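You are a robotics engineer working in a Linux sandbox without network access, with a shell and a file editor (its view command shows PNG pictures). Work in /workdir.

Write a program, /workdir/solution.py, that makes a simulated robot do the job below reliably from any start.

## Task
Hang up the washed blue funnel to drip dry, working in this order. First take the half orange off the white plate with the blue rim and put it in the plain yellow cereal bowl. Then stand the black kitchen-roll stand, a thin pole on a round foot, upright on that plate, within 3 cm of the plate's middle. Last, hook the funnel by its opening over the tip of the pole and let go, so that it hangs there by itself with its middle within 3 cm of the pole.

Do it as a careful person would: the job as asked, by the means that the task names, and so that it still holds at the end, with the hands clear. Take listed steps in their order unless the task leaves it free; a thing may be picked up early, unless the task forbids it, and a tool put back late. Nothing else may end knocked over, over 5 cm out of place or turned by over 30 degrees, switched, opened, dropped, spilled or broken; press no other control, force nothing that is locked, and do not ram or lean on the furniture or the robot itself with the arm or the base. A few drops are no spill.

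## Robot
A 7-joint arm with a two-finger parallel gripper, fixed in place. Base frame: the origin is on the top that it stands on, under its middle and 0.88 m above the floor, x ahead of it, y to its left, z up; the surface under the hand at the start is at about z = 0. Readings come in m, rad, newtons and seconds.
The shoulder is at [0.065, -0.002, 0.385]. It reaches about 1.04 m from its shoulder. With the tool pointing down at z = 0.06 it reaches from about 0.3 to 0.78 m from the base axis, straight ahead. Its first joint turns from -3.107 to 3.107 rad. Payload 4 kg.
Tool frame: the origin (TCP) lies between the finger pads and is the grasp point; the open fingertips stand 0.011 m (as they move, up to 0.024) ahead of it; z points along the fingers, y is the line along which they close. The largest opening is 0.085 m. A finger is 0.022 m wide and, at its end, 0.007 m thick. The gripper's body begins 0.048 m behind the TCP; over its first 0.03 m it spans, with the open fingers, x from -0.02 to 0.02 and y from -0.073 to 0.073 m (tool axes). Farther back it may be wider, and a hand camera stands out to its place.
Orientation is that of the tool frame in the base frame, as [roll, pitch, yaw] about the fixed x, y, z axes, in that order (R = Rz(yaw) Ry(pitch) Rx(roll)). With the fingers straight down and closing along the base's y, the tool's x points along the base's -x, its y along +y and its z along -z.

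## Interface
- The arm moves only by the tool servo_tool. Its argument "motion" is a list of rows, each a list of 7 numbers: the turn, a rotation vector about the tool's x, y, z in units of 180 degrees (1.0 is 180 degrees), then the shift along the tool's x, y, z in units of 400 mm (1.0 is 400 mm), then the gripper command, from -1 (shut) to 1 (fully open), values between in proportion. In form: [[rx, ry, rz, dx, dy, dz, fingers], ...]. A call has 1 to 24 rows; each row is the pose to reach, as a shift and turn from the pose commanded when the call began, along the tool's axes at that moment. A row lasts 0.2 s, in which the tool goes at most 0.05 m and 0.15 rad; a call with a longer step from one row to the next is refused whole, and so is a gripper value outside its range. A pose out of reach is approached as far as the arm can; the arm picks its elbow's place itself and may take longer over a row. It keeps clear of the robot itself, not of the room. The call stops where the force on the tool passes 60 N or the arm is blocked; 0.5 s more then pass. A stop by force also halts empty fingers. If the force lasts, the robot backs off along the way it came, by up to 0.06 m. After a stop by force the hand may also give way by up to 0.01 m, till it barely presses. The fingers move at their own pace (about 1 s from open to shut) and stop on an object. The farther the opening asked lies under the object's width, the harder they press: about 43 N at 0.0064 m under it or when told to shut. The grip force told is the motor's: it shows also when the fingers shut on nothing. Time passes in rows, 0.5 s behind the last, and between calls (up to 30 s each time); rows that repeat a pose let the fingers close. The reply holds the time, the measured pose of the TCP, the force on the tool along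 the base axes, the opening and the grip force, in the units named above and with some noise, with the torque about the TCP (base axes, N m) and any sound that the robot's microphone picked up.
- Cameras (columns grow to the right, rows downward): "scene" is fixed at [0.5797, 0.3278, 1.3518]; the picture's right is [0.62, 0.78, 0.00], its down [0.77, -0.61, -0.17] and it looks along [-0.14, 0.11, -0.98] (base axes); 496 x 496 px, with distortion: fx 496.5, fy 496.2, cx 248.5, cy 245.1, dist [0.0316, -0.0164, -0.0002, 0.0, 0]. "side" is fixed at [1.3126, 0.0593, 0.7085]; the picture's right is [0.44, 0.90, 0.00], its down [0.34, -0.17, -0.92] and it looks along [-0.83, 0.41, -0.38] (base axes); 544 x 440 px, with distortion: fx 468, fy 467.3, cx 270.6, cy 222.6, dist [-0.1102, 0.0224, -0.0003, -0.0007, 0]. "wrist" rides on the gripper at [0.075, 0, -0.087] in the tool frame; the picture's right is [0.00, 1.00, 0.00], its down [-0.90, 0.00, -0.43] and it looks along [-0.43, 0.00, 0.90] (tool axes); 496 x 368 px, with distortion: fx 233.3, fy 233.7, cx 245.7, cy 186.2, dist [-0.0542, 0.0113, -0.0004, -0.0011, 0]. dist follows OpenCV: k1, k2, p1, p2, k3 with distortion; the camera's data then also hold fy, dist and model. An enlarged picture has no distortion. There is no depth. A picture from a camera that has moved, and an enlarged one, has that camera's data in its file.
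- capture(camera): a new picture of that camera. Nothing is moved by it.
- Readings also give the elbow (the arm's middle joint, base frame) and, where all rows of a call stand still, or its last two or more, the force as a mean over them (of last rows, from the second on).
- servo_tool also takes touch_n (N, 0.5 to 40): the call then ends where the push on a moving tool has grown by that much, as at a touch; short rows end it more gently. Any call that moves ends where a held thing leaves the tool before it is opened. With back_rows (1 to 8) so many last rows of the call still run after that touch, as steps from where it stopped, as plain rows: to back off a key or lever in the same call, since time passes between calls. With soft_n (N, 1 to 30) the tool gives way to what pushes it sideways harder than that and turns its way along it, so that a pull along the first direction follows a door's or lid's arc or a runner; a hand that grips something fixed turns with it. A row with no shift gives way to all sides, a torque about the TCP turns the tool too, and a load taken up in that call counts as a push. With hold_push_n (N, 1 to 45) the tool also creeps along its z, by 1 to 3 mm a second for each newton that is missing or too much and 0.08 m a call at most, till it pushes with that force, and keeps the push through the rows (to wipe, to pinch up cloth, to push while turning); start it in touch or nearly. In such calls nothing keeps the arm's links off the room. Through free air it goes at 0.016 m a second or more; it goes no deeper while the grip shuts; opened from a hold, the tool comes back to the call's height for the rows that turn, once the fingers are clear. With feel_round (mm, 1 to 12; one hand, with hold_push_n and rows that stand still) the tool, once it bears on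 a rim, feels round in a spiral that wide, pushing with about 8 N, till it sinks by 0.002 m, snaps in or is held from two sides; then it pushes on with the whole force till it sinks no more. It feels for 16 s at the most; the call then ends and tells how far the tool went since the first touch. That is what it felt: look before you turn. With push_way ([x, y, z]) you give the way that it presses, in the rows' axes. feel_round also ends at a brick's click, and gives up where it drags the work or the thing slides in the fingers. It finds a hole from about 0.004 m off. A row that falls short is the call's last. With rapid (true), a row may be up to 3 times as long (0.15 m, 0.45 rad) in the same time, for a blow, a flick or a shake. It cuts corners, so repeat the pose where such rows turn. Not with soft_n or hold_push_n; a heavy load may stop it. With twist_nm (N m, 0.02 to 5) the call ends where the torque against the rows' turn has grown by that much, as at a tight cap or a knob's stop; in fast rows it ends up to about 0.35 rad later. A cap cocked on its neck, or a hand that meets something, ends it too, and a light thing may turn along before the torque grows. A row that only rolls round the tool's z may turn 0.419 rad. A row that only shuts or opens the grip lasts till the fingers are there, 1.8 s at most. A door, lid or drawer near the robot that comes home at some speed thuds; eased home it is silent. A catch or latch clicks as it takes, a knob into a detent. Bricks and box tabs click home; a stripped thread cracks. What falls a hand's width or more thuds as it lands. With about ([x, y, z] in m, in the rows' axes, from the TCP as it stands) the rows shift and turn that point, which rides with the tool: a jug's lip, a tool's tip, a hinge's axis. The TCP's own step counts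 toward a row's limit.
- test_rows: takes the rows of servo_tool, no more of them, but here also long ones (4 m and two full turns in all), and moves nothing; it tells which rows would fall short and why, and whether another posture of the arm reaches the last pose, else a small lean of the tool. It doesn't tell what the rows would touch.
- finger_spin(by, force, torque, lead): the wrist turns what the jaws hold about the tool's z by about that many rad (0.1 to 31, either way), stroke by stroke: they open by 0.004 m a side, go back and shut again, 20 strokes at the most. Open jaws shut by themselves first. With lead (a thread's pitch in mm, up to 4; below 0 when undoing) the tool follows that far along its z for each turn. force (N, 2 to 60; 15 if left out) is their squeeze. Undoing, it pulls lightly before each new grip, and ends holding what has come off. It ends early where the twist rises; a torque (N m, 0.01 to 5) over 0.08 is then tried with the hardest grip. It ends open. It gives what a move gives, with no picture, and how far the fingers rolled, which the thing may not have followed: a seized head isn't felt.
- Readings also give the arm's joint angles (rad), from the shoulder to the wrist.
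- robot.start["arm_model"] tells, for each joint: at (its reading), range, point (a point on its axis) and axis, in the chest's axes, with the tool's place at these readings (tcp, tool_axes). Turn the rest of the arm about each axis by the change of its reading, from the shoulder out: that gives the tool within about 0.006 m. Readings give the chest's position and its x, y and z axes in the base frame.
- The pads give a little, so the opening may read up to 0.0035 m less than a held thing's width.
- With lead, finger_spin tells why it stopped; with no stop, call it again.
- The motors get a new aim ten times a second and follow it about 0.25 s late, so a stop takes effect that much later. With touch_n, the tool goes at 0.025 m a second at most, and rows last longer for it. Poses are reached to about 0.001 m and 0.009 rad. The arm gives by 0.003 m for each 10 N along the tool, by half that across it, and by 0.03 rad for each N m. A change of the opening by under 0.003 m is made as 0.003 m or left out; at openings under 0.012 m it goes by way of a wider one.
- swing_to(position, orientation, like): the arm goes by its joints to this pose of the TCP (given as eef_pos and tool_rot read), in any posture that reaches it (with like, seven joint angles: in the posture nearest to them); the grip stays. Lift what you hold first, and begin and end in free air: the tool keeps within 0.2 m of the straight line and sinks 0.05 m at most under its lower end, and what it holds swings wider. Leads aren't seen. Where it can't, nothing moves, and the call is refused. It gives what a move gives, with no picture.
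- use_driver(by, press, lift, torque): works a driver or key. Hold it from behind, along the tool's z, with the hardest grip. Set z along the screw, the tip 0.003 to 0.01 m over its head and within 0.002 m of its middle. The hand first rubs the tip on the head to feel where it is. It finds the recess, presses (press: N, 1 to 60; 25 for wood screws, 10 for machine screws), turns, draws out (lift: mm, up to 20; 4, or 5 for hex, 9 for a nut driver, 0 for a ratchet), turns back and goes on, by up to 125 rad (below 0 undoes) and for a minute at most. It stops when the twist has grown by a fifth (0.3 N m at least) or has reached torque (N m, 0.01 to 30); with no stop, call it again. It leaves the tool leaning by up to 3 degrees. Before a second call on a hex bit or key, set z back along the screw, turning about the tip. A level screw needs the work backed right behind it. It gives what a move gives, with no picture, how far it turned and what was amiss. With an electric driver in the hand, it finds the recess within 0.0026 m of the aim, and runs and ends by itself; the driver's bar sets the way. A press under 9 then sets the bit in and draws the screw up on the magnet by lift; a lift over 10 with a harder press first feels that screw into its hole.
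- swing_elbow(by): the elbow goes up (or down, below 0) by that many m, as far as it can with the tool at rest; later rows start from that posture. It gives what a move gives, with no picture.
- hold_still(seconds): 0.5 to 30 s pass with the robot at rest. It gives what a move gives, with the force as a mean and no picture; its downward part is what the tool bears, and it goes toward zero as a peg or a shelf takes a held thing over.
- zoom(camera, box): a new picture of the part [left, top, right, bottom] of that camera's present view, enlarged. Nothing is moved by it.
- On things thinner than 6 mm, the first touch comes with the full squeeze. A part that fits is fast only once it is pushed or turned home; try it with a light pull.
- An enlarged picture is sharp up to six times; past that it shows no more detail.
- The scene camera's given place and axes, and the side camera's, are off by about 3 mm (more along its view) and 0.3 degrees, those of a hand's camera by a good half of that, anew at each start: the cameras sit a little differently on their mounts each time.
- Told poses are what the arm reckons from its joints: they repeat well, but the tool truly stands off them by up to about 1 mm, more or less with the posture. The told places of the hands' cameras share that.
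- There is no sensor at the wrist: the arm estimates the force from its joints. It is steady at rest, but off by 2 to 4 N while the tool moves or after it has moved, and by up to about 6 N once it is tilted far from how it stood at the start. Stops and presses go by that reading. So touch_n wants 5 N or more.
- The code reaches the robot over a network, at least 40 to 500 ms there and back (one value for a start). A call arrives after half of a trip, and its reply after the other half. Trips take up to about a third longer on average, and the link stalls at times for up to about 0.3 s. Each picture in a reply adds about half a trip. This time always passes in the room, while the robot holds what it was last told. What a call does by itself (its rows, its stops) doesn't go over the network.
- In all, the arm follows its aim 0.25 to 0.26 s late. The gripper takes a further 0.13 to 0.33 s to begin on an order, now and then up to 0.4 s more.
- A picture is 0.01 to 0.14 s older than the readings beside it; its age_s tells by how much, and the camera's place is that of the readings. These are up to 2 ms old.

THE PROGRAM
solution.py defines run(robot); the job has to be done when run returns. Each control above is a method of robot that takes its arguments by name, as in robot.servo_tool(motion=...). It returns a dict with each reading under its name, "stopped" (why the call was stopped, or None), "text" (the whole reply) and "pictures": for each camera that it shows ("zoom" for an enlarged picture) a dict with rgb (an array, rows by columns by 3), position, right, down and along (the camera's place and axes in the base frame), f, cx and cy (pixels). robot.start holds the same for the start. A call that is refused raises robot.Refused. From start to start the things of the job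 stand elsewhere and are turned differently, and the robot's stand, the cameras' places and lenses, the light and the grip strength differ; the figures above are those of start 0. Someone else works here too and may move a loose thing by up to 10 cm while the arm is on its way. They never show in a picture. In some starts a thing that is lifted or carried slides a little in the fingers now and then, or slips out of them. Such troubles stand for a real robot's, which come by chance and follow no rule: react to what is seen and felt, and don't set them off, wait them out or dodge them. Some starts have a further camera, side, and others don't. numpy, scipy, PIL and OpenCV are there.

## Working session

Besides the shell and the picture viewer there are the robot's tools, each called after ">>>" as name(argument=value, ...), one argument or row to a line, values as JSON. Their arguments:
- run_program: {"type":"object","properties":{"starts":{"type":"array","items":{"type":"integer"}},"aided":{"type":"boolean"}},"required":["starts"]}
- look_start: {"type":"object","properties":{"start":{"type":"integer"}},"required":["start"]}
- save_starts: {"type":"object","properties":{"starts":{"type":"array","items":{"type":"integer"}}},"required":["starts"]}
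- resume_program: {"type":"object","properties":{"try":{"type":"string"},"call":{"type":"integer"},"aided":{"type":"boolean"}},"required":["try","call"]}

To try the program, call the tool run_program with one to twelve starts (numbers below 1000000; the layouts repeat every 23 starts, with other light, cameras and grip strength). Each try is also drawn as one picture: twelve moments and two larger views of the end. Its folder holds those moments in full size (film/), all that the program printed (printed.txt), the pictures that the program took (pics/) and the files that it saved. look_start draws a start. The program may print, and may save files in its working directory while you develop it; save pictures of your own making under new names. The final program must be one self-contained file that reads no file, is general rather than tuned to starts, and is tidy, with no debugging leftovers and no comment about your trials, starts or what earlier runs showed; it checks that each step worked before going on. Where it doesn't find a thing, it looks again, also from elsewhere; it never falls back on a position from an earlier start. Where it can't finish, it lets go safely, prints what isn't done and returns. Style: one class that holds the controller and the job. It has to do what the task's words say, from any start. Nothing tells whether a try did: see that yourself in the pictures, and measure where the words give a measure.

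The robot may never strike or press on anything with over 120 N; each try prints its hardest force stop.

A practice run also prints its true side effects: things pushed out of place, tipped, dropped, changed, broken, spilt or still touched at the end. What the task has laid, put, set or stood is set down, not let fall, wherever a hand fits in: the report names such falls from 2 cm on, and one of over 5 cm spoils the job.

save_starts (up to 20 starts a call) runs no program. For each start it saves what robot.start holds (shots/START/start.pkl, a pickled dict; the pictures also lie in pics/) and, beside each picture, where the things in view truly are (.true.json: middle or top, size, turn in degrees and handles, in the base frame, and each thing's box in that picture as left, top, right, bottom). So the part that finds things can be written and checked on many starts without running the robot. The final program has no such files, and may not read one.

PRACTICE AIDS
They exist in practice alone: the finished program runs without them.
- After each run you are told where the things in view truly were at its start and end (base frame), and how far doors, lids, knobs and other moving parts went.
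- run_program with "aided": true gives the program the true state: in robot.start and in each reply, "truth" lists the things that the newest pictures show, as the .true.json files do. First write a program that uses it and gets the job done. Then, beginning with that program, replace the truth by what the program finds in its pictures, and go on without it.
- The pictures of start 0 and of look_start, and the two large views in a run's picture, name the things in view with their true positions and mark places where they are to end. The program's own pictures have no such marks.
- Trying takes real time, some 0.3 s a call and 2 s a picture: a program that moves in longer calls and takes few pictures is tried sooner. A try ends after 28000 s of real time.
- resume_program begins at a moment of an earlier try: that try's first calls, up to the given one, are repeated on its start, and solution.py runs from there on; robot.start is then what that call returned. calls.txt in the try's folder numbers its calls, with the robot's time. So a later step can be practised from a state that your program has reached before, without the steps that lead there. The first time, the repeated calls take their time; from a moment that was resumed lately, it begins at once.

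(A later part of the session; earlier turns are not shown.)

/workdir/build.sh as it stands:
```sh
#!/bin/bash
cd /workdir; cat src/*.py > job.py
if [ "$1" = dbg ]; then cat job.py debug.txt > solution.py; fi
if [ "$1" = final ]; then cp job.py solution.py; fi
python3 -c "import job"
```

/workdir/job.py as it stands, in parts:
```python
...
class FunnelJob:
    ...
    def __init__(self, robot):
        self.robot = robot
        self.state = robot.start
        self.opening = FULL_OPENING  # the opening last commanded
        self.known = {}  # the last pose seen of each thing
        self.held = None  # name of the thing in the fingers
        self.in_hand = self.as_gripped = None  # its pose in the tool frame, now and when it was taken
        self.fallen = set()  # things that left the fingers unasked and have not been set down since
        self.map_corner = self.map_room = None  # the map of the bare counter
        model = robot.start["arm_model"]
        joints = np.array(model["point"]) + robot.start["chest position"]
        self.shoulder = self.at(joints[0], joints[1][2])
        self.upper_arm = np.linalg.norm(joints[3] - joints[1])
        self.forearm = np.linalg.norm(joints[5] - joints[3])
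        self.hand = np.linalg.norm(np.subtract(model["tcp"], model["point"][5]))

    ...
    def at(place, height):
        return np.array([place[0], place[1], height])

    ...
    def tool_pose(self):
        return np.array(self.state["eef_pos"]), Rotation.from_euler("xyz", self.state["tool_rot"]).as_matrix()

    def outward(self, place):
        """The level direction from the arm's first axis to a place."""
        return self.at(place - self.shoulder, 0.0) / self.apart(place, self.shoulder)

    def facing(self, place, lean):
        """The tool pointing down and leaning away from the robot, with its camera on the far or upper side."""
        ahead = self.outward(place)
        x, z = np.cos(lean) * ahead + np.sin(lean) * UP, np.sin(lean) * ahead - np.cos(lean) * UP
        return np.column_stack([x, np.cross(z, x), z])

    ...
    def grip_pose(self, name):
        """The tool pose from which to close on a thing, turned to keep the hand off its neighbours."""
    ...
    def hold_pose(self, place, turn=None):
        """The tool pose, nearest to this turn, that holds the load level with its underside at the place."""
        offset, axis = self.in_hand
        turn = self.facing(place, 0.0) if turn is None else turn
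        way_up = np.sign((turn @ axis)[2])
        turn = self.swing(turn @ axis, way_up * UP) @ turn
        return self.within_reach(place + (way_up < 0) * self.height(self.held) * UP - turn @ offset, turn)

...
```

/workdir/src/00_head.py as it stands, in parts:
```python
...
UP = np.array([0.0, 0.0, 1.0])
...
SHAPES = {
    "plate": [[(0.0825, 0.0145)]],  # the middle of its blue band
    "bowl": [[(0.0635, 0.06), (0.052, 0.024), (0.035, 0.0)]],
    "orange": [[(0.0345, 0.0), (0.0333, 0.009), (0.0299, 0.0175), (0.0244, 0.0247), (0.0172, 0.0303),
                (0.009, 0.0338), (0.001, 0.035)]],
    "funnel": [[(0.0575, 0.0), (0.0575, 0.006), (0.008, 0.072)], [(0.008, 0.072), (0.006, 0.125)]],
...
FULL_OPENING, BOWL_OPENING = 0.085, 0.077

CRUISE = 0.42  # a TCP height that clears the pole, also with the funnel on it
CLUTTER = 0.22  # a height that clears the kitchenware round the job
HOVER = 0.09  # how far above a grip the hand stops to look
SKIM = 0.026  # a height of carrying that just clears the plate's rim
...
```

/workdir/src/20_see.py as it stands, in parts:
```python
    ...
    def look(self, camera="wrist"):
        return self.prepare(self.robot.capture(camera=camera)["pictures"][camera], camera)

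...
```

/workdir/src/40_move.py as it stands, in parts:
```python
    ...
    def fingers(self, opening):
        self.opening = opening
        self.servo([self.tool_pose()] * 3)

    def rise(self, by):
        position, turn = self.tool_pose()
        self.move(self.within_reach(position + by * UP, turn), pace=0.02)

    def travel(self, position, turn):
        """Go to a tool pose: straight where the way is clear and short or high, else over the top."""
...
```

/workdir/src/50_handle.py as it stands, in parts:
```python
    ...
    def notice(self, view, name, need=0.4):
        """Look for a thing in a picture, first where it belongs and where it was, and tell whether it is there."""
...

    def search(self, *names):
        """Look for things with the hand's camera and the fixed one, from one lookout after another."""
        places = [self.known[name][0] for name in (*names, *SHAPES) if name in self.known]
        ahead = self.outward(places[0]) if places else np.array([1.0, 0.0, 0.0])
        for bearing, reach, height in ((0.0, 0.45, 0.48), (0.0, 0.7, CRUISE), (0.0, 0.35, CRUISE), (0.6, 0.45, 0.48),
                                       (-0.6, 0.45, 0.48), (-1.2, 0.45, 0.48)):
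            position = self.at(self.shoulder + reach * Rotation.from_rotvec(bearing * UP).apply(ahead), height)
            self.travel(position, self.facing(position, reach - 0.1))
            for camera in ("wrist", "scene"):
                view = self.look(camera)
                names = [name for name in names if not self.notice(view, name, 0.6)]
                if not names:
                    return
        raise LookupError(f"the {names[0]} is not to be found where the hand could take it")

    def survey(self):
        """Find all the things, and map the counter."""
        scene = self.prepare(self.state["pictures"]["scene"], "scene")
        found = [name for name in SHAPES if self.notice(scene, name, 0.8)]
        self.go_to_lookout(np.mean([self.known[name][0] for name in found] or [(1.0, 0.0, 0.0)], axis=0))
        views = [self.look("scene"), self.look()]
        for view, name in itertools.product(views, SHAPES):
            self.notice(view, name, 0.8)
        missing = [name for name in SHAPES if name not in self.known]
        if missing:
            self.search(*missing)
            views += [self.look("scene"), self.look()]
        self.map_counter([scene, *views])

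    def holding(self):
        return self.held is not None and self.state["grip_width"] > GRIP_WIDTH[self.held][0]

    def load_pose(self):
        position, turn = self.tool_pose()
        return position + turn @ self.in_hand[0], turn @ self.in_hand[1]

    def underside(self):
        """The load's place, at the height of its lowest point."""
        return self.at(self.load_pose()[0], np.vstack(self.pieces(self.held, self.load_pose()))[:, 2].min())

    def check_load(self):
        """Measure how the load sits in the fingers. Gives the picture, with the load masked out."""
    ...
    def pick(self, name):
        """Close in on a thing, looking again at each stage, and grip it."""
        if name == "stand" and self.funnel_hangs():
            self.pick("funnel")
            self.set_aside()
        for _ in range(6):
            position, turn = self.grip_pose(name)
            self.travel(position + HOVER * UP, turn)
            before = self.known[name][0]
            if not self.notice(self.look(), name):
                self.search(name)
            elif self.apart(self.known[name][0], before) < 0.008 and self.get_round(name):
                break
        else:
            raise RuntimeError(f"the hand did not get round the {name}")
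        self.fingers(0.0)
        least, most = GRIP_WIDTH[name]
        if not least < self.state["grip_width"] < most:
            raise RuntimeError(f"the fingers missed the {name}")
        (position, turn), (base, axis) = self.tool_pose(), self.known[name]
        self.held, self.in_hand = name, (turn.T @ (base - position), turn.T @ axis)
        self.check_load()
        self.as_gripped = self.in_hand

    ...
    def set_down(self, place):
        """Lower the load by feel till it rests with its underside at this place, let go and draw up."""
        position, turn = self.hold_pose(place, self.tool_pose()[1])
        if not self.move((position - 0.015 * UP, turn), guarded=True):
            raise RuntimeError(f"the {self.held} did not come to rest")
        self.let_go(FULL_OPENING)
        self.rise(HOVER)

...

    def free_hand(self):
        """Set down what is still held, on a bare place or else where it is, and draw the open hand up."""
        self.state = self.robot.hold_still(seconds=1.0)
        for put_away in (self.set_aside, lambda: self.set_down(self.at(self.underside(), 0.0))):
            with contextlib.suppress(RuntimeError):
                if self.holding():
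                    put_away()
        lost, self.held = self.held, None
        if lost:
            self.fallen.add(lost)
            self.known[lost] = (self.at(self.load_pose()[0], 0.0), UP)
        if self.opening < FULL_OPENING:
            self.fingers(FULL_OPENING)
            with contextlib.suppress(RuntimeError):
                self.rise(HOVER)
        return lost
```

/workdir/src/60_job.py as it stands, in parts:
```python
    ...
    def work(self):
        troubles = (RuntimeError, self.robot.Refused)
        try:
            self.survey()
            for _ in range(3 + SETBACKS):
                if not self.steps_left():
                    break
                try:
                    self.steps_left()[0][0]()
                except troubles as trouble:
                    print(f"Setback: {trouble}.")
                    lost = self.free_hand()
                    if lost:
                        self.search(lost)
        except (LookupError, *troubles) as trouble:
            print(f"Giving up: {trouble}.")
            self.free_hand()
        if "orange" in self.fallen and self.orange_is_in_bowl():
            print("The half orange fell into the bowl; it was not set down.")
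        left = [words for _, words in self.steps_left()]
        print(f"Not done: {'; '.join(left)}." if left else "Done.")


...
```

View /workdir/tmp/a.png

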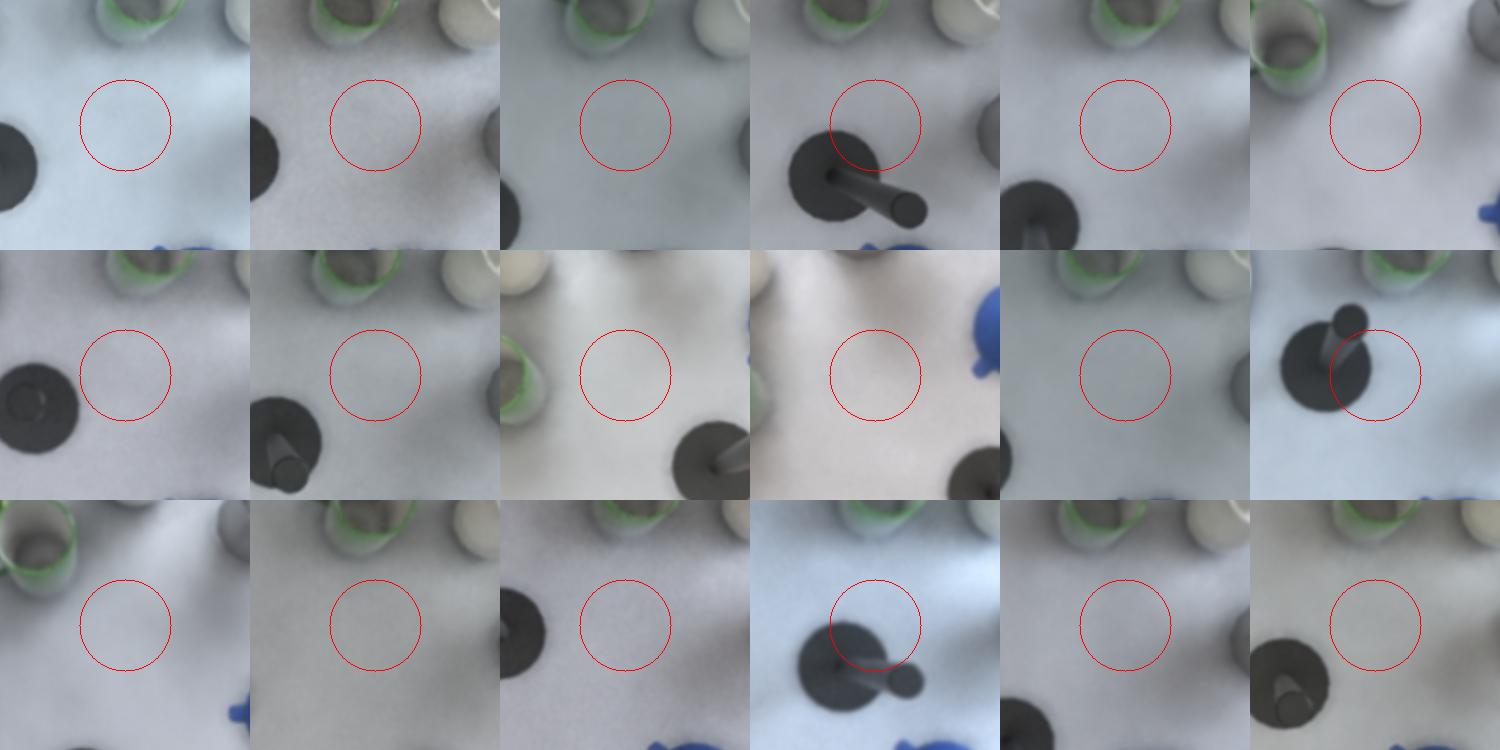

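```bash
cd /workdir && cat > ed.py <<'E'
def sub(f,a,b):
    f='src/'+f; s=open(f).read(); assert s.count(a)==1,(f,a,s.count(a)); open(f,'w').write(s.replace(a,b))
def meth(f,name,new):
    f='src/'+f; s=open(f).read(); i=s.index('    def %s('%name)
    import re
    m=re.search(r'\n\n(    def |    @|    # ---|\ndef run)',s[i:]); j=i+m.start()+1 if m else len(s.rstrip('\n'))+1
    open(f,'w').write(s[:i]+new.strip('\n')+'\n'+s[j:])
E
python3 - <<'E'
from ed import *
meth('40_move.py','go_to_lookout','''
    def go_to_lookout(self, ahead, reach):
        """Swing the empty hand high over the counter in this direction, the arm in its working posture."""
        self.rise(max(0.0, LOOKOUT - self.tool_pose()[0][2]))
        position = self.at(self.shoulder + reach * ahead, LOOKOUT)
        self.state = self.robot.swing_to(
            position=position.tolist(),
            orientation=Rotation.from_matrix(self.facing(position, reach - 0.12)).as_euler("xyz").tolist(),
            like=[float(np.arctan2(ahead[1], ahead[0])), 0.2, 0.0, 1.4, 0.0, 1.3, 0.0])
''')
meth('50_handle.py','search','''
    def search(self, *names):
        """Look for things with the hand's camera and the fixed one, from one lookout after another."""
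        for bearing, reach in ((0.0, 0.42), (0.0, 0.68), (0.4, 0.42), (-0.4, 0.42), (1.0, 0.42), (-1.0, 0.42)):
            with contextlib.suppress(self.robot.Refused):
                self.go_to_lookout(Rotation.from_rotvec(bearing * UP).apply(self.toward_work()), reach)
            for camera in ("wrist", "scene"):
                view = self.look(camera)
                names = [name for name in names if not self.notice(view, name, 0.6)]
                if not names:
                    return
        raise LookupError(f"the {names[0]} is not to be found where the hand could take it")

    def toward_work(self):
        places = [base for base, _ in self.known.values()]
        return self.outward(np.mean(places, axis=0)) if places else np.array([1.0, 0.0, 0.0])
''')
sub('50_handle.py','''        found = [name for name in SHAPES if self.notice(scene, name, 0.8)]
        self.go_to_lookout(np.mean([self.known[name][0] for name in found] or [(1.0, 0.0, 0.0)], axis=0))
''','''        for name in SHAPES:
            self.notice(scene, name, 0.8)
        self.go_to_lookout(self.toward_work(), 0.42)
''')
meth('50_handle.py','free_hand','''
    def put_back(self):
        self.travel(*self.hold_pose(self.taken_from + SKIM * UP))
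        self.set_down(self.taken_from)

    def free_hand(self):
        """Set down what is still held, on a near bare place or else where it was taken, and draw the open hand up."""
        self.state = self.robot.hold_still(seconds=1.0)
        for put_away in (self.set_aside, self.put_back):
            with contextlib.suppress(RuntimeError, self.robot.Refused):
                if self.holding():
                    put_away()
        if self.held:
            self.fallen.add(self.held)
            self.known[self.held] = (self.at(self.load_pose()[0], 0.0), UP)
            self.held = None
        if self.opening < FULL_OPENING:
            self.fingers(FULL_OPENING)
            with contextlib.suppress(RuntimeError):
                self.rise(HOVER)
''')
sub('50_handle.py','''        for _ in range(6):
            position, turn = self.grip_pose(name)''','''        self.at_hand = name
        for _ in range(6):
            position, turn = self.grip_pose(name)''')
sub('50_handle.py','''turn.T @ axis)
        self.check_load()''','''turn.T @ axis)
        self.taken_from = self.underside()
        self.check_load()''')
sub('00_head.py','''        self.held = None  # name of the thing in the fingers
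''','''        self.at_hand = "orange"  # the thing last gone for
        self.held = self.taken_from = None  # the thing in the fingers, and the place that it came from
''')
sub('00_head.py','''CRUISE = 0.42''','''LOOKOUT = 0.48  # the TCP's height for looking over the counter
CRUISE = 0.42''')
sub('60_job.py','''                    lost = self.free_hand()
                    if lost:
                        self.search(lost)
''','''                    self.free_hand()
                    self.search(self.at_hand)
''')
E
./build.sh dbg; python3 -c "
import pickle
s,l=pickle.load(open('runs/010_start15/log.pkl','rb')); print(s['grip_width'],l[0][2]['grip_width'],l[0][2]['text'][:300])"; grep -v '  true' runs/010_start17/trace.txt | cut -c1-200 | grep -n -B6 -A22 'has slid' | head -60
```

```text
0.0851 0.0851 time: 9.3
eef_pos: [0.3416, 0.3118, 0.4795]
tool_rot: [3.142, -0.299, 0.839]
contact_force: [-0.7, -0.8, 1.0]
ft_torque: [0.27, -0.04, 0.12]
grip_width: 0.0851
gripper_force: 0.0
joint angles: [0.609, 0.047, -0.234, 1.621, 0.012, 1.178, -0.005]
elbow: [0.078, 0.006, 0.8051]
chest position: [-0.0002,
29-   #11 t24.6 parking (stand,arr)  -> [0.4839 0.3014 0.    ] 
30-   > carry ([0.4839 0.3014 0.026 ],0.0500,0.0600)
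31-    #12 t26.4 move (([0.3748 0.423  0.2918],z[-0.   -0.01 -1.  ])) {'pace': 0.02} -> False [0.3741, 0.4231, 0.2906] w 0.0216 F [-0.5, -0.8, -4.7]
32-    #13 t26.4 check_load ()  -> view ([ 0.0004 -0.0009  0.2659],[-0.0104  0.0047 -0.9999]) slide 0.0002 ([0.3735 0.4231 0.0247],[-0.002  -0.0078  1.    ])
33-    #14 t28.0 move (([0.4084 0.388  0.2919],z[-0.   -0.01 -1.  ])) {'pace': 0.02} -> False [0.4086, 0.3876, 0.2923] w 0.0216 F [-1.3, -0.2, 0.5]
34-    #15 t28.0 check_load ()  -> view ([ 0.0046 -0.0014  0.2936],[-0.0223  0.0067 -0.9997]) slide 0.0281 ([ 0.4089  0.3872 -0.0014],[-0.0041 -0.0048  1.    ])
35:    ! carry ([0.4839 0.3014 0.026 ],0.0500,0.0600) RuntimeError('the stand has slid in the fingers')
36:   ! set_aside (arr) RuntimeError('the stand has slid in the fingers')
37:  ! clear_the_way () RuntimeError('the stand has slid in the fingers')
38: ! put_orange_in_bowl () RuntimeError('the stand has slid in the fingers')
39-> free_hand ()
40- > set_aside ()
41-  #16 t29.9 parking (stand,None)  -> [0.4093 0.387  0.    ] 
42-  > carry ([0.4093 0.387  0.026 ],0.0500,inf)
43-   #17 t31.1 move (([0.4102 0.3888 0.3197],z[-0.01 -0.02 -1.  ])) {'pace': 0.02} -> False [0.4098, 0.3886, 0.3201] w 0.0216 F [0.4, -0.1, -4.2]
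44-   #18 t31.1 check_load ()  -> view ([ 0.0042 -0.0022  0.2939],[-0.0225  0.0087 -0.9997]) slide 0.0283 ([0.4096 0.387  0.0262],[-0.0037 -0.0013  1.    ])
45-  > set_down ([0.4093 0.387  0.    ])
46-   #19 t33.5 move (([0.4106 0.389  0.2789],z[-0.01 -0.02 -1.  ])) {'guarded': True} -> True [0.41, 0.3891, 0.2926] w 0.0216 F [0.5, 0.0, -1.6]
47-   #20 t35.7 fingers (0.0850)  -> None [0.4102, 0.3895, 0.2923] w 0.0852 F [0.7, 0.0, -0.2]
48-   #21 t37.5 move (([0.4102 0.3895 0.3823],z[-0.01 -0.02 -1.  ])) {'pace': 0.02} -> False [0.4105, 0.3891, 0.3829] w 0.0852 F [-0.1, -1.2, -0.4]
49-  #22 t37.5 notice (view,stand)  -> True ([0.4081 0.3875 0.    ],[0. 0. 1.])
50-> put_orange_in_bowl ()
51- > clear_the_way ()
52-  #22 t37.5 parking (stand,arr)  -> [0.4981 0.3175 0.    ] 
53-  > pick (stand)
54-   #23 t39.2 move (([0.4081 0.3875 0.354 ],z[ 0.  0. -1.]))  -> False [0.4075, 0.3877, 0.3538] w 0.0852 F [-0.1, -0.9, -0.9]
55-   #24 t39.2 notice (view,stand)  -> True ([0.4081 0.3872 0.    ],[0. 0. 1.])
56-   #25 t40.5 move (([0.4081 0.3872 0.334 ],z[ 0.  0. -1.]))  -> False [0.4083, 0.3868, 0.3334] w 0.0852 F [-0.4, 0.4, -0.4]
57-   #26 t44.1 move (([0.4081 0.3872 0.264 ],z[ 0.  0. -1.])) {'guarded': True} -> False [0.4082, 0.3878, 0.264] w 0.0852 F [0.5, 0.1, -0.4]
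58-   #27 t44.1 notice (view,stand)  -> True ([0.4081 0.3867 0.    ],[0. 0. 1.])
59-   #28 t46.8 fingers (0.0000)  -> None [0.4082, 0.3878, 0.264] w 0.0216 F [1.0, -0.7, -0.4]
60-   #29 t46.8 check_load ()  -> view ([-0.0021  0.0007  0.2653],[ 4.0e-04 -2.1e-03 -1.0e+00]) slide 0.0032 ([ 0.4075  0.3873 -0.0013],[-0.0019 -0.0044  1.    ])Traceback (most recent call last):
  File "<stdin>", line 64, in <module>
  File "/workdir/ed.py", line 2, in sub
    f='src/'+f; s=open(f).read(); assert s.count(a)==1,(f,a,s.count(a)); open(f,'w').write(s.replace(a,b))
                                         ^^^^^^^^^^^^^
AssertionError: ('src/00_head.py', '        self.held = None  # name of the thing in the fingers\n', 0)
```

```bash
cd /workdir && python3 - <<'E'
from ed import *
sub('10_body.py','''        self.held = None  # name of the thing in the fingers
''','''        self.at_hand = "orange"  # the thing last gone for
        self.held = self.taken_from = None  # the thing in the fingers, and the place that it came from
''')
sub('00_head.py','''CRUISE = 0.42''','''LOOKOUT = 0.48  # the TCP's height for looking over the counter
CRUISE = 0.42''')
sub('60_job.py','''                    lost = self.free_hand()
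                    if lost:
                        self.search(lost)
''','''                    self.free_hand()
                    self.search(self.at_hand)
''')
E
./build.sh dbg; git diff 2>/dev/null | head -1; grep -n "at_hand\|taken_from\|LOOKOUT" job.py
```

```text
43:LOOKOUT = 0.48  # the TCP's height for looking over the counter
61:        self.at_hand = "orange"  # the thing last gone for
62:        self.held = self.taken_from = None  # the thing in the fingers, and the place that it came from
652:        self.rise(max(0.0, LOOKOUT - self.tool_pose()[0][2]))
653:        position = self.at(self.shoulder + reach * ahead, LOOKOUT)
750:        self.at_hand = name
767:        self.taken_from = self.underside()
839:        self.travel(*self.hold_pose(self.taken_from + SKIM * UP))
840:        self.set_down(self.taken_from)
984:                    self.search(self.at_hand)
```

>>> run_program(
  starts=[15,19,21,3,4,5,6,8,9,12,18,22],
  aided=true,
)

```text
start 15: the program ran to its end; ended at 141 s after 110 calls; force stops 0; side effects: none; picture: runs/011_start15/film.png
truly, at the start (base frame, m): orange half middle [0.219, 0.191, 0.025], turned -135.0 degrees; bowl middle [0.751, 0.686, 0.031], turned -44.0 degrees; roll stand middle [0.333, 0.402, 0.15], turned -86.0 degrees; side plate middle [0.219, 0.191, 0.008], turned -135.0 degrees; funnel middle [0.559, 0.502, 0.063], turned -135.0 degrees
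truly, at the end (base frame, m): orange half middle [0.751, 0.687, 0.026], turned -145.0 degrees; bowl middle [0.751, 0.686, 0.031], turned -44.0 degrees; roll stand middle [0.219, 0.191, 0.159], turned -95.0 degrees; side plate middle [0.219, 0.191, 0.008], turned -135.0 degrees; funnel middle [0.212, 0.198, 0.305], turned 134.0 degrees
truly, parts that move: moka pot lid turns from 0 (shut) to 105 (open) degrees: -0 at the start, -0 to -0 on the way, -0 at the end; kettle lid turns from 0 (shut) to 82 (open) degrees: -0 at the start, -0 to -0 on the way, -0 at the end; kitchen scale tare button slides from 0 (shut) to 2 (open) mm: -0 at the start, -0 to -0 on the way, -0 at the end; microwave power dial turns from 0 (shut) to 270 (open) degrees: 270 at the start, 270 to 270 on the way, 270 at the end; microwave timer dial turns from 0 (shut) to 300 (open) degrees: -0 at the start, -0 to -0 on the way, -0 at the end
Done.

start 19: the program ran to its end; ended at 137 s after 111 calls; force stops 0; side effects: none; picture: runs/011_start19/film.png
truly, at the start (base frame, m): orange half middle [0.219, 0.191, 0.025], turned -135.0 degrees; bowl middle [0.662, 0.684, 0.031], turned -151.0 degrees; roll stand middle [0.388, 0.394, 0.15], turned 123.0 degrees; side plate middle [0.219, 0.191, 0.008], turned -135.0 degrees; funnel middle [0.559, 0.502, 0.063], turned -135.0 degrees
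truly, at the end (base frame, m): orange half middle [0.663, 0.684, 0.026], turned -148.0 degrees; bowl middle [0.662, 0.684, 0.031], turned -151.0 degrees; roll stand middle [0.219, 0.191, 0.158], turned 123.0 degrees; side plate middle [0.219, 0.191, 0.008], turned -135.0 degrees; funnel middle [0.212, 0.198, 0.305], turned 137.0 degrees
truly, parts that move: moka pot lid turns from 0 (shut) to 105 (open) degrees: -0 at the start, -0 to -0 on the way, -0 at the end; kettle lid turns from 0 (shut) to 82 (open) degrees: -0 at the start, -0 to -0 on the way, -0 at the end; kitchen scale tare button slides from 0 (shut) to 2 (open) mm: -0 at the start, -0 to -0 on the way, -0 at the end
Done.

start 21: the program ran to its end; ended at 170 s after 132 calls; force stops 0; side effects: none; picture: runs/011_start21/film.png
truly, at the start (base frame, m): orange half middle [0.219, 0.191, 0.025], turned -135.0 degrees; bowl middle [0.738, 0.668, 0.031], turned -13.0 degrees; roll stand middle [0.433, 0.366, 0.15], turned 156.0 degrees; side plate middle [0.219, 0.191, 0.008], turned -135.0 degrees; funnel middle [0.559, 0.502, 0.063], turned -135.0 degrees
truly, at the end (base frame, m): orange half middle [0.737, 0.669, 0.026], turned -151.0 degrees; bowl middle [0.737, 0.669, 0.031], turned -12.0 degrees; roll stand middle [0.219, 0.191, 0.159], turned 158.0 degrees; side plate middle [0.219, 0.191, 0.008], turned -135.0 degrees; funnel middle [0.212, 0.198, 0.306], turned 135.0 degrees
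truly, parts that move: moka pot lid turns from 0 (shut) to 105 (open) degrees: -0 at the start, -0 to -0 on the way, -0 at the end; kettle lid turns from 0 (shut) to 82 (open) degrees: -0 at the start, -0 to -0 on the way, -0 at the end; coffee mill crank turns from 0 (shut) to 360 (open) degrees: 0 at the start, 0 to 0 on the way, 0 at the end; kitchen scale tare button slides from 0 (shut) to 2 (open) mm: -0 at the start, -0 to -0 on the way, -0 at the end; microwave power dial turns from 0 (shut) to 270 (open) degrees: 270 at the start, 270 to 270 on the way, 270 at the end; microwave timer dial turns from 0 (shut) to 300 (open) degrees: -0 at the start, -0 to -0 on the way, -0 at the end
Setback: the funnel has slid in the fingers.
Done.

start 3: the program ran to its end; ended at 150 s after 104 calls; force stops 0; side effects: none; picture: runs/011_start3/film.png
truly, at the start (base frame, m): orange half middle [0.219, 0.191, 0.025], turned -135.0 degrees; bowl middle [0.634, 0.708, 0.031], turned -1.0 degrees; roll stand middle [0.378, 0.29, 0.15], turned 65.0 degrees; side plate middle [0.219, 0.191, 0.008], turned -135.0 degrees; funnel middle [0.559, 0.502, 0.063], turned -135.0 degrees; kettle lid middle [0.537, -0.116, 0.215], turned to -0.0 degrees (shut 0.0, open 82.0)
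truly, at the end (base frame, m): orange half middle [0.635, 0.708, 0.026], turned -138.0 degrees; bowl middle [0.634, 0.708, 0.031], turned -1.0 degrees; roll stand middle [0.22, 0.192, 0.159], turned 73.0 degrees; side plate middle [0.219, 0.191, 0.008], turned -135.0 degrees; funnel middle [0.212, 0.198, 0.306], turned 135.0 degrees
truly, parts that move: kettle lid turns from 0 (shut) to 82 (open) degrees: -0 at the start, -0 to -0 on the way, -0 at the end; moka pot lid turns from 0 (shut) to 105 (open) degrees: -0 at the start, -0 to -0 on the way, -0 at the end; kitchen scale tare button slides from 0 (shut) to 2 (open) mm: -0 at the start, -0 to -0 on the way, -0 at the end; microwave timer dial turns from 0 (shut) to 300 (open) degrees: -0 at the start, -0 to -0 on the way, -0 at the end; microwave power dial turns from 0 (shut) to 270 (open) degrees: 270 at the start, 270 to 270 on the way, 270 at the end
Done.

start 4: the program ran to its end; ended at 165 s after 117 calls; force stops 0; side effects: none; picture: runs/011_start4/film.png
truly, at the start (base frame, m): orange half middle [0.219, 0.191, 0.025], turned -135.0 degrees; bowl middle [0.687, 0.733, 0.031], turned 0.0 degrees; roll stand middle [0.445, 0.364, 0.15], turned 52.0 degrees; side plate middle [0.219, 0.191, 0.008], turned -135.0 degrees; funnel middle [0.559, 0.502, 0.063], turned -135.0 degrees
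truly, at the end (base frame, m): orange half middle [0.688, 0.733, 0.026], turned -132.0 degrees; bowl middle [0.687, 0.733, 0.031], turned 0.0 degrees; roll stand middle [0.219, 0.191, 0.158], turned 60.0 degrees; side plate middle [0.219, 0.191, 0.008], turned -135.0 degrees; funnel middle [0.211, 0.198, 0.304], turned 137.0 degrees
truly, parts that move: moka pot lid turns from 0 (shut) to 105 (open) degrees: -0 at the start, -0 to -0 on the way, -0 at the end; kettle lid turns from 0 (shut) to 82 (open) degrees: -0 at the start, -0 to -0 on the way, -0 at the end; kitchen scale tare button slides from 0 (shut) to 2 (open) mm: -0 at the start, -0 to -0 on the way, -0 at the end; microwave power dial turns from 0 (shut) to 270 (open) degrees: 270 at the start, 270 to 270 on the way, 270 at the end; microwave timer dial turns from 0 (shut) to 300 (open) degrees: -0 at the start, -0 to -0 on the way, -0 at the end
Done.

start 5: the program ran to its end; ended at 193 s after 140 calls; force stops 0; side effects: none; picture: runs/011_start5/film.png
truly, at the start (base frame, m): orange half middle [0.219, 0.191, 0.025], turned -135.0 degrees; bowl middle [0.744, 0.683, 0.031], turned 177.0 degrees; roll stand middle [0.384, 0.441, 0.15], turned 134.0 degrees; side plate middle [0.219, 0.191, 0.008], turned -135.0 degrees; funnel middle [0.559, 0.502, 0.063], turned -135.0 degrees
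truly, at the end (base frame, m): orange half middle [0.744, 0.683, 0.026], turned 130.0 degrees; bowl middle [0.744, 0.683, 0.031], turned 177.0 degrees; roll stand middle [0.22, 0.191, 0.159], turned 129.0 degrees; side plate middle [0.219, 0.191, 0.008], turned -135.0 degrees; funnel middle [0.213, 0.199, 0.308], turned 131.0 degrees
truly, parts that move: moka pot lid turns from 0 (shut) to 105 (open) degrees: -0 at the start, -0 to -0 on the way, -0 at the end; kettle lid turns from 0 (shut) to 82 (open) degrees: -0 at the start, -0 to -0 on the way, -0 at the end; coffee mill crank turns from 0 (shut) to 360 (open) degrees: 0 at the start, 0 to 0 on the way, 0 at the end; kitchen scale tare button slides from 0 (shut) to 2 (open) mm: -0 at the start, -0 to -0 on the way, -0 at the end; microwave power dial turns from 0 (shut) to 270 (open) degrees: 270 at the start, 270 to 270 on the way, 270 at the end; microwave timer dial turns from 0 (shut) to 300 (open) degrees: -0 at the start, -0 to -0 on the way, -0 at the end
Setback: the orange has slid in the fingers.
Done.

start 6: the program ran to its end; ended at 149 s after 112 calls; force stops 0; side effects: none; picture: runs/011_start6/film.png
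truly, at the start (base frame, m): orange half middle [0.219, 0.191, 0.025], turned -135.0 degrees; bowl middle [0.742, 0.648, 0.031], turned 138.0 degrees; roll stand middle [0.352, 0.308, 0.15], turned -60.0 degrees; side plate middle [0.219, 0.191, 0.008], turned -135.0 degrees; funnel middle [0.559, 0.502, 0.063], turned -135.0 degrees
truly, at the end (base frame, m): orange half middle [0.743, 0.649, 0.026], turned -155.0 degrees; bowl middle [0.743, 0.648, 0.031], turned 138.0 degrees; roll stand middle [0.219, 0.191, 0.158], turned -57.0 degrees; side plate middle [0.219, 0.191, 0.008], turned -135.0 degrees; funnel middle [0.212, 0.197, 0.305], turned 138.0 degrees
truly, parts that move: moka pot lid turns from 0 (shut) to 105 (open) degrees: -0 at the start, -0 to -0 on the way, -0 at the end; kitchen scale tare button slides from 0 (shut) to 2 (open) mm: -0 at the start, -0 to -0 on the way, -0 at the end; kettle lid turns from 0 (shut) to 82 (open) degrees: -0 at the start, -0 to -0 on the way, -0 at the end; coffee mill crank turns from 0 (shut) to 360 (open) degrees: 0 at the start, 0 to 0 on the way, 0 at the end; microwave timer dial turns from 0 (shut) to 300 (open) degrees: -0 at the start, -0 to -0 on the way, -0 at the end
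Done.

start 8: the program ran to its end; ended at 155 s after 109 calls; force stops 0; side effects: none; picture: runs/011_start8/film.png
truly, at the start (base frame, m): orange half middle [0.219, 0.191, 0.025], turned -135.0 degrees; bowl middle [0.665, 0.658, 0.031], turned 59.0 degrees; roll stand middle [0.458, 0.393, 0.15], turned 120.0 degrees; side plate middle [0.219, 0.191, 0.008], turned -135.0 degrees; funnel middle [0.559, 0.502, 0.063], turned -135.0 degrees; kettle lid middle [0.537, -0.116, 0.215], turned to -0.0 degrees (shut 0.0, open 82.0)
truly, at the end (base frame, m): orange half middle [0.665, 0.658, 0.026], turned -145.0 degrees; bowl middle [0.665, 0.658, 0.031], turned 59.0 degrees; roll stand middle [0.219, 0.191, 0.158], turned 126.0 degrees; side plate middle [0.219, 0.191, 0.008], turned -135.0 degrees; funnel middle [0.212, 0.198, 0.306], turned 137.0 degrees
truly, parts that move: kettle lid turns from 0 (shut) to 82 (open) degrees: -0 at the start, -0 to -0 on the way, -0 at the end; moka pot lid turns from 0 (shut) to 105 (open) degrees: -0 at the start, -0 to -0 on the way, -0 at the end; coffee mill crank turns from 0 (shut) to 360 (open) degrees: 0 at the start, 0 to 0 on the way, 0 at the end; kitchen scale tare button slides from 0 (shut) to 2 (open) mm: -0 at the start, -0 to -0 on the way, -0 at the end; microwave timer dial turns from 0 (shut) to 300 (open) degrees: -0 at the start, -0 to -0 on the way, -0 at the end; microwave power dial turns from 0 (shut) to 270 (open) degrees: 270 at the start, 270 to 270 on the way, 270 at the end
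Done.

start 9: the program ran to its end; ended at 153 s after 110 calls; force stops 0; side effects: none; picture: runs/011_start9/film.png
truly, at the start (base frame, m): orange half middle [0.219, 0.191, 0.025], turned -135.0 degrees; bowl middle [0.668, 0.755, 0.031], turned -42.0 degrees; roll stand middle [0.363, 0.45, 0.15], turned 39.0 degrees; side plate middle [0.219, 0.191, 0.008], turned -135.0 degrees; funnel middle [0.559, 0.502, 0.063], turned -135.0 degrees
truly, at the end (base frame, m): orange half middle [0.668, 0.755, 0.026], turned -147.0 degrees; bowl middle [0.668, 0.754, 0.031], turned -42.0 degrees; roll stand middle [0.219, 0.191, 0.158], turned 33.0 degrees; side plate middle [0.219, 0.191, 0.008], turned -135.0 degrees; funnel middle [0.212, 0.198, 0.306], turned 136.0 degrees
truly, parts that move: moka pot lid turns from 0 (shut) to 105 (open) degrees: -0 at the start, -0 to -0 on the way, -0 at the end; coffee mill crank turns from 0 (shut) to 360 (open) degrees: 0 at the start, 0 to 0 on the way, 0 at the end; kitchen scale tare button slides from 0 (shut) to 2 (open) mm: -0 at the start, -0 to -0 on the way, -0 at the end; microwave power dial turns from 0 (shut) to 270 (open) degrees: 270 at the start, 270 to 270 on the way, 270 at the end; microwave timer dial turns from 0 (shut) to 300 (open) degrees: -0 at the start, -0 to -0 on the way, -0 at the end; kettle lid turns from 0 (shut) to 82 (open) degrees: -0 at the start, -0 to -0 on the way, -0 at the end
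Done.

start 12: the program ran to its end; ended at 168 s after 108 calls; force stops 0; side effects: none; picture: runs/011_start12/film.png
truly, at the start (base frame, m): orange half middle [0.191, -0.219, 0.025], turned 135.0 degrees; bowl middle [0.699, -0.715, 0.031], turned 62.0 degrees; roll stand middle [0.414, -0.39, 0.15], turned 93.0 degrees; side plate middle [0.191, -0.219, 0.008], turned 135.0 degrees; funnel middle [0.502, -0.559, 0.063], turned 135.0 degrees
truly, at the end (base frame, m): orange half middle [0.7, -0.715, 0.026], turned 149.0 degrees; bowl middle [0.699, -0.715, 0.031], turned 62.0 degrees; roll stand middle [0.191, -0.219, 0.159], turned 86.0 degrees; side plate middle [0.191, -0.219, 0.008], turned 135.0 degrees; funnel middle [0.199, -0.212, 0.305], turned 42.0 degrees
truly, parts that move: moka pot lid turns from 0 (shut) to 105 (open) degrees: -0 at the start, -0 to -0 on the way, -0 at the end; kettle lid turns from 0 (shut) to 82 (open) degrees: -0 at the start, -0 to -0 on the way, -0 at the end; kitchen scale tare button slides from 0 (shut) to 2 (open) mm: -0 at the start, -0 to -0 on the way, -0 at the end; microwave timer dial turns from 0 (shut) to 300 (open) degrees: -0 at the start, -0 to -0 on the way, -0 at the end
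Done.

start 18: the program ran to its end; ended at 134 s after 104 calls; force stops 0; side effects: orange half was let fall 3 cm into its place; picture: runs/011_start18/film.png
truly, at the start (base frame, m): orange half middle [0.219, 0.191, 0.025], turned -135.0 degrees; bowl middle [0.598, 0.684, 0.031], turned 50.0 degrees; roll stand middle [0.399, 0.296, 0.15], turned 61.0 degrees; side plate middle [0.219, 0.191, 0.008], turned -135.0 degrees; funnel middle [0.559, 0.502, 0.063], turned -135.0 degrees
truly, at the end (base frame, m): orange half middle [0.599, 0.685, 0.026], turned -138.0 degrees; bowl middle [0.598, 0.684, 0.031], turned 50.0 degrees; roll stand middle [0.219, 0.191, 0.159], turned 70.0 degrees; side plate middle [0.219, 0.191, 0.008], turned -135.0 degrees; funnel middle [0.212, 0.197, 0.307], turned 137.0 degrees
truly, parts that move: moka pot lid turns from 0 (shut) to 105 (open) degrees: -0 at the start, -0 to -0 on the way, -0 at the end; kitchen scale tare button slides from 0 (shut) to 2 (open) mm: -0 at the start, -0 to -0 on the way, -0 at the end; kettle lid turns from 0 (shut) to 82 (open) degrees: -0 at the start, -0 to -0 on the way, -0 at the end
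Done.

start 22: the program ran to its end; ended at 207 s after 142 calls; force stops 0; side effects: none; picture: runs/011_start22/film.png
truly, at the start (base frame, m): orange half middle [0.219, 0.191, 0.025], turned -135.0 degrees; bowl middle [0.683, 0.738, 0.031], turned -147.0 degrees; roll stand middle [0.331, 0.321, 0.15], turned -128.0 degrees; side plate middle [0.219, 0.191, 0.008], turned -135.0 degrees; funnel middle [0.559, 0.502, 0.063], turned -135.0 degrees; kettle lid middle [0.537, -0.116, 0.215], turned to -0.0 degrees (shut 0.0, open 82.0)
truly, at the end (base frame, m): orange half middle [0.682, 0.739, 0.026], turned -150.0 degrees; bowl middle [0.683, 0.738, 0.031], turned -147.0 degrees; roll stand middle [0.22, 0.192, 0.158], turned -123.0 degrees; side plate middle [0.219, 0.191, 0.008], turned -135.0 degrees; funnel middle [0.211, 0.197, 0.306], turned 136.0 degrees
truly, parts that move: kettle lid turns from 0 (shut) to 82 (open) degrees: -0 at the start, -0 to -0 on the way, -0 at the end; moka pot lid turns from 0 (shut) to 105 (open) degrees: -0 at the start, -0 to -0 on the way, -0 at the end; kitchen scale tare button slides from 0 (shut) to 2 (open) mm: -0 at the start, -0 to -0 on the way, -0 at the end; microwave power dial turns from 0 (shut) to 270 (open) degrees: 270 at the start, 270 to 270 on the way, 270 at the end; microwave timer dial turns from 0 (shut) to 300 (open) degrees: -0 at the start, -0 to -0 on the way, -0 at the end
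Setback: the orange has slipped out of the fingers.
Setback: the funnel has slipped out of the fingers.
Done.
```

```bash
cd /workdir && grep -v '  true [brsf]' runs/011_start18/trace.txt | cut -c1-190 | grep -B16 -A5 'fingers (0.0770)'; echo; grep -v '  true [brs]' runs/011_start22/trace.txt | cut -c1-190 | grep -B5 -A20 '^STOP' | grep -v '^ *!'; grep -h -B3 'fingers (0.0770)' runs/011*/trace.txt | grep check_load | cut -c1-200
```

```text
  #36 t49.9 check_load ()  -> view ([-0.0019  0.0014  0.0211],[ 0.0358 -0.0196 -0.9992]) slide 0.0011 ([0.3521 0.3631 0.0251],[-0.0094  0.0059  0.9999])
  #37 t51.9 move (([0.4124 0.4444 0.0472],z[ 0.01  0.04 -1.  ])) {'pace': 0.02} -> False [0.4119, 0.4449, 0.0466] w 0.066 F [-0.4, -0.7, -0.9]
      true orange half [0.41, 0.444, 0.043] 5
  #38 t51.9 check_load ()  -> view ([-0.0018  0.0015  0.0211],[ 0.0379 -0.0237 -0.999 ]) slide 0.0010 ([0.412  0.4433 0.0255],[0.0014 0.0116 0.9999])
  #39 t53.2 move (([0.4256 0.4618 0.0472],z[ 0.01  0.04 -1.  ])) {'pace': 0.02} -> False [0.4258, 0.4615, 0.0474] w 0.066 F [1.1, -0.1, -0.4]
      true orange half [0.425, 0.46, 0.044] 6
  #40 t53.2 check_load ()  -> view ([-0.0015  0.0018  0.0209],[ 0.0286 -0.0271 -0.9992]) slide 0.0008 ([0.4264 0.4603 0.0264],[-0.0105 -0.0126  0.9999])
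 #41 t56.0 move (([0.499  0.5614 0.18  ],z[ 0.35  0.44 -0.83]))  -> False [0.4996, 0.5616, 0.1793] w 0.066 F [1.6, 2.4, -0.6]
      true orange half [0.5, 0.562, 0.176] 37
 #42 t56.0 check_load ()  -> view ([-0.0016  0.0016  0.021 ],[ 0.0034 -0.028  -0.9996]) slide 0.0008 ([0.5073 0.5689 0.161 ],[-0.368  -0.4197  0.8297])
 #42 t56.0 notice (view,bowl)  -> True ([0.5995 0.6852 0.    ],[0. 0. 1.])
 #43 t58.9 move (([0.6008 0.6868 0.0719],z[ 0.29  0.37 -0.88])) {'pace': 0.035} -> False [0.6005, 0.6864, 0.0717] w 0.066 F [2.3, 0.8, -1.2]
 #44 t60.3 move (([0.6008 0.6868 0.0552],z[ 0.29  0.37 -0.88])) {'guarded': True} -> False [0.6015, 0.6871, 0.0558] w 0.066 F [1.8, 0.2, 0.3]
      true orange half [0.601, 0.687, 0.052] 31
 #45 t60.3 check_load ()  -> view ([-0.0007  0.0013  0.0218],[ 0.0144 -0.0286 -0.9995]) slide 0.0016 ([0.6085 0.6938 0.0362],[-0.3035 -0.3412  0.8896])
 #45 t60.3 notice (view,bowl)  -> True ([0.6003 0.6864 0.    ],[0. 0. 1.])
 #46 t62.1 fingers (0.0770)  -> None [0.6014, 0.687, 0.0555] w 0.0776 F [1.9, 0.2, 1.4]
 #47 t63.6 move (([0.6008 0.6868 0.1152],z[ 0.29  0.37 -0.88])) {'pace': 0.015} -> False [0.6004, 0.6866, 0.1151] w 0.0776 F [2.0, 0.5, 0.8]
 #48 t64.9 move (([0.576  0.6554 0.17  ],z[ 0.29  0.37 -0.88]))  -> False [0.5755, 0.6548, 0.1698] w 0.0852 F [1.9, 0.8, 2.7]
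      true orange half [0.599, 0.685, 0.026] 5
 #49 t64.9 notice (view,bowl)  -> True ([0.5992 0.6832 0.    ],[0. 0. 1.])
 #49 t64.9 notice (view,orange)  -> True ([0.5992 0.6832 0.005 ],[0. 0. 1.])

  #38 t56.0 check_load ()  -> view ([-0.0002  0.0013  0.0211],[ 0.015  -0.0149 -0.9998]) slide 0.0022 ([0.3543 0.3477 0.0245],[-0.0013  0.0051  1.    ])
  #39 t58.1 move (([0.4179 0.4247 0.0471],z[-0.    0.02 -1.  ])) {'pace': 0.02} -> False [0.4174, 0.4247, 0.048] w 0.0652 F [1.4, 0.6, -0.5]
      true orange half [0.418, 0.425, 0.044] 5
      true funnel [0.559, 0.502, 0.063] 0
  #40 t58.1 check_load ()  -> view ([-0.      0.0013  0.0217],[ 0.0198 -0.0194 -0.9996]) slide 0.0027 ([0.4184 0.4242 0.0263],[-0.0017  0.0117  0.9999])
STOP [0.4299, 0.4385, 0.0471] 0.0556 stopped in row 2: the held thing left the tool; the commanded pose is now the measured one None
> free_hand ()
 #43 t64.4 fingers (0.0850)  -> None [0.4321, 0.4415, 0.0587] w 0.0848 F [0.1, 1.4, -1.4]
 #44 t66.4 move (([0.4321 0.4415 0.1487],z[-0.    0.04 -1.  ])) {'pace': 0.02} -> False [0.4304, 0.4384, 0.1367] w 0.0848 F [0.7, 2.9, -1.2]
> search (orange)
 #45 t70.8 move (([0.4304 0.4384 0.48  ],z[-0.01  0.03 -1.  ])) {'pace': 0.02} -> False [0.4289, 0.4393, 0.4802] w 0.0848 F [1.2, 0.9, 0.8]
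      true orange half [0.426, 0.437, 0.018] 0
      true funnel [0.559, 0.502, 0.063] 0
 #47 t74.2 notice (view,orange,0.6000)  -> True ([0.4259 0.4355 0.    ],[0. 0. 1.])
> put_orange_in_bowl ()
 > clear_the_way ()
  #47 t74.2 parking (stand,arr)  -> [0.4799 0.3089 0.    ] 
  #47 t74.2 parking (funnel,arr)  -> [0.585  0.4378 0.    ] 
 > pick (orange)
  #48 t76.1 move (([0.3495 0.3036 0.4802],z[ 0.2   0.22 -0.96]))  -> False [0.3495, 0.304, 0.4803] w 0.0848 F [2.6, 1.7, 0.2]
  #49 t78.0 move (([0.4259 0.4355 0.42  ],z[ 0.  0. -1.]))  -> False [0.4258, 0.4357, 0.4192] w 0.0848 F [0.9, 1.9, -1.0]
  #50 t80.4 move (([0.4259 0.4355 0.108 ],z[ 0.  0. -1.]))  -> False [0.4258, 0.4359, 0.1089] w 0.0848 F [0.8, 4.0, 0.1]
      true orange half [0.426, 0.437, 0.018] 0
--
 > carry ([0.3694 0.3277 0.026 ],0.1500)
  #110 t154.3 move (([0.5642 0.5075 0.1256],z[ 0.02  0.02 -1.  ])) {'pace': 0.02} -> False [0.5641, 0.5075, 0.1257] w 0.0184 F [-0.3, 2.3, -0.4]
      true orange half [0.682, 0.739, 0.026] 5
      true funnel [0.558, 0.501, 0.086] 0
  #111 t154.3 check_load ()  -> view ([-0.0008  0.0012  0.0997],[ 0.0262  0.0012 -0.9997]) slide 0.0002 ([0.5662 0.5077 0.026 ],[0.0013 0.0019 1.    ])
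STOP [0.4537, 0.4055, 0.1256] 0.0 stopped in row 9: the held thing left the tool; the commanded pose is now the measured one None
> free_hand ()
 #114 t160.9 fingers (0.0850)  -> None [0.4537, 0.4056, 0.1256] w 0.0852 F [0.5, 2.2, -0.2]
 #115 t162.8 move (([0.4537 0.4056 0.2156],z[ 0.02  0.02 -1.  ])) {'pace': 0.02} -> False [0.4538, 0.4058, 0.2157] w 0.0852 F [0.2, 1.2, -0.5]
> search (funnel)
 #116 t166.5 move (([0.4538 0.4058 0.48  ],z[ 0.02  0.02 -1.  ])) {'pace': 0.02} -> False [0.4529, 0.4051, 0.48] w 0.0852 F [1.0, 2.3, -0.8]
      true orange half [0.682, 0.739, 0.026] 5
      true funnel [0.482, 0.433, 0.063] 0
 #118 t169.6 notice (view,funnel,0.6000)  -> True ([0.4889 0.4392 0.    ],[0. 0. 1.])
> hang_funnel ()
 > pick (funnel)
  #119 t171.1 move (([0.3352 0.3168 0.4796],z[ 0.19  0.22 -0.96]))  -> False [0.3354, 0.3172, 0.4796] w 0.0852 F [-0.7, 2.6, 0.1]
  #120 t173.4 move (([0.4889 0.4392 0.42  ],z[ 0.  0. -1.]))  -> False [0.4889, 0.4394, 0.4205] w 0.0852 F [0.2, 1.3, -0.8]
  #121 t175.4 move (([0.4889 0.4392 0.191 ],z[ 0.  0. -1.]))  -> False [0.4887, 0.4393, 0.1907] w 0.0852 F [0.5, 0.7, 0.0]
      true orange half [0.682, 0.739, 0.026] 5
      true funnel [0.482, 0.433, 0.063] 0
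  #122 t175.4 notice (view,funnel)  -> True ([0.489  0.4389 0.    ],[0. 0. 1.])
  #123 t176.8 move (([0.489  0.4389 0.171 ],z[ 0.  0. -1.]))  -> False [0.4898, 0.4394, 0.1711] w 0.0852 F [0.6, 0.9, -2.1]
 #47 t75.8 check_load ()  -> view ([-0.0015  0.0013  0.0251],[ 0.066  -0.0076 -0.9978]) slide 0.0032 ([ 0.7076 -0.727   0.0431],[-0.4773  0.5448  0.6895])
 #49 t64.5 check_load ()  -> view ([-0.0012  0.0006  0.0248],[ 0.0031 -0.0176 -0.9998]) slide 0.0035 ([0.7613 0.6924 0.046 ],[-0.5881 -0.5544  0.5889])
 #45 t60.3 check_load ()  -> view ([-0.0007  0.0013  0.0218],[ 0.0144 -0.0286 -0.9995]) slide 0.0016 ([0.6085 0.6938 0.0362],[-0.3035 -0.3412  0.8896])
 #47 t60.3 check_load ()  -> view ([-0.0001 -0.0003  0.0199],[ 0.0246 -0.0154 -0.9996]) slide 0.0013 ([0.6695 0.6949 0.0398],[-0.4057 -0.4409  0.8006])
 #45 t60.0 check_load ()  -> view ([-0.     -0.0011  0.0216],[ 0.0113 -0.0117 -0.9999]) slide 0.0017 ([0.7389 0.6745 0.0378],[-0.5078 -0.4862  0.7111])
 #65 t98.3 check_load ()  -> view ([-0.0002  0.001   0.0247],[ 0.0567 -0.0048 -0.9984]) slide 0.0067 ([0.693  0.7469 0.046 ],[-0.4895 -0.5736  0.6568])
 #45 t66.7 check_load ()  -> view ([-0.0002 -0.0025  0.0196],[ 0.0486 -0.0012 -0.9988]) slide 0.0023 ([0.6372 0.7226 0.0407],[-0.3644 -0.4488  0.816 ])
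 #45 t65.5 check_load ()  -> view ([-0.0001  0.0022  0.0208],[-0.0362 -0.0197 -0.9992]) slide 0.0022 ([0.6956 0.7364 0.0461],[-0.5298 -0.5816  0.6173])
 #79 t115.0 check_load ()  -> view ([-0.0021 -0.0009  0.0241],[ 0.1094 -0.0063 -0.994 ]) slide 0.0038 ([0.7467 0.6898 0.0442],[-0.4934 -0.4864  0.7211])
 #49 t66.6 check_load ()  -> view ([-0.0018 -0.0005  0.0211],[ 0.025  -0.0133 -0.9996]) slide 0.0015 ([0.7489 0.6569 0.0407],[-0.5035 -0.4522  0.7362])
 #43 t66.6 check_load ()  -> view ([-0.0013 -0.0003  0.0249],[ 0.0466 -0.0091 -0.9989]) slide 0.0015 ([0.6718 0.6665 0.0337],[-0.3349 -0.3558  0.8725])
 #49 t68.1 check_load ()  -> view ([-0.0006 -0.      0.0221],[ 0.0854 -0.0146 -0.9962]) slide 0.0011 ([0.6729 0.763  0.0492],[-0.4725 -0.5585  0.6818])
```

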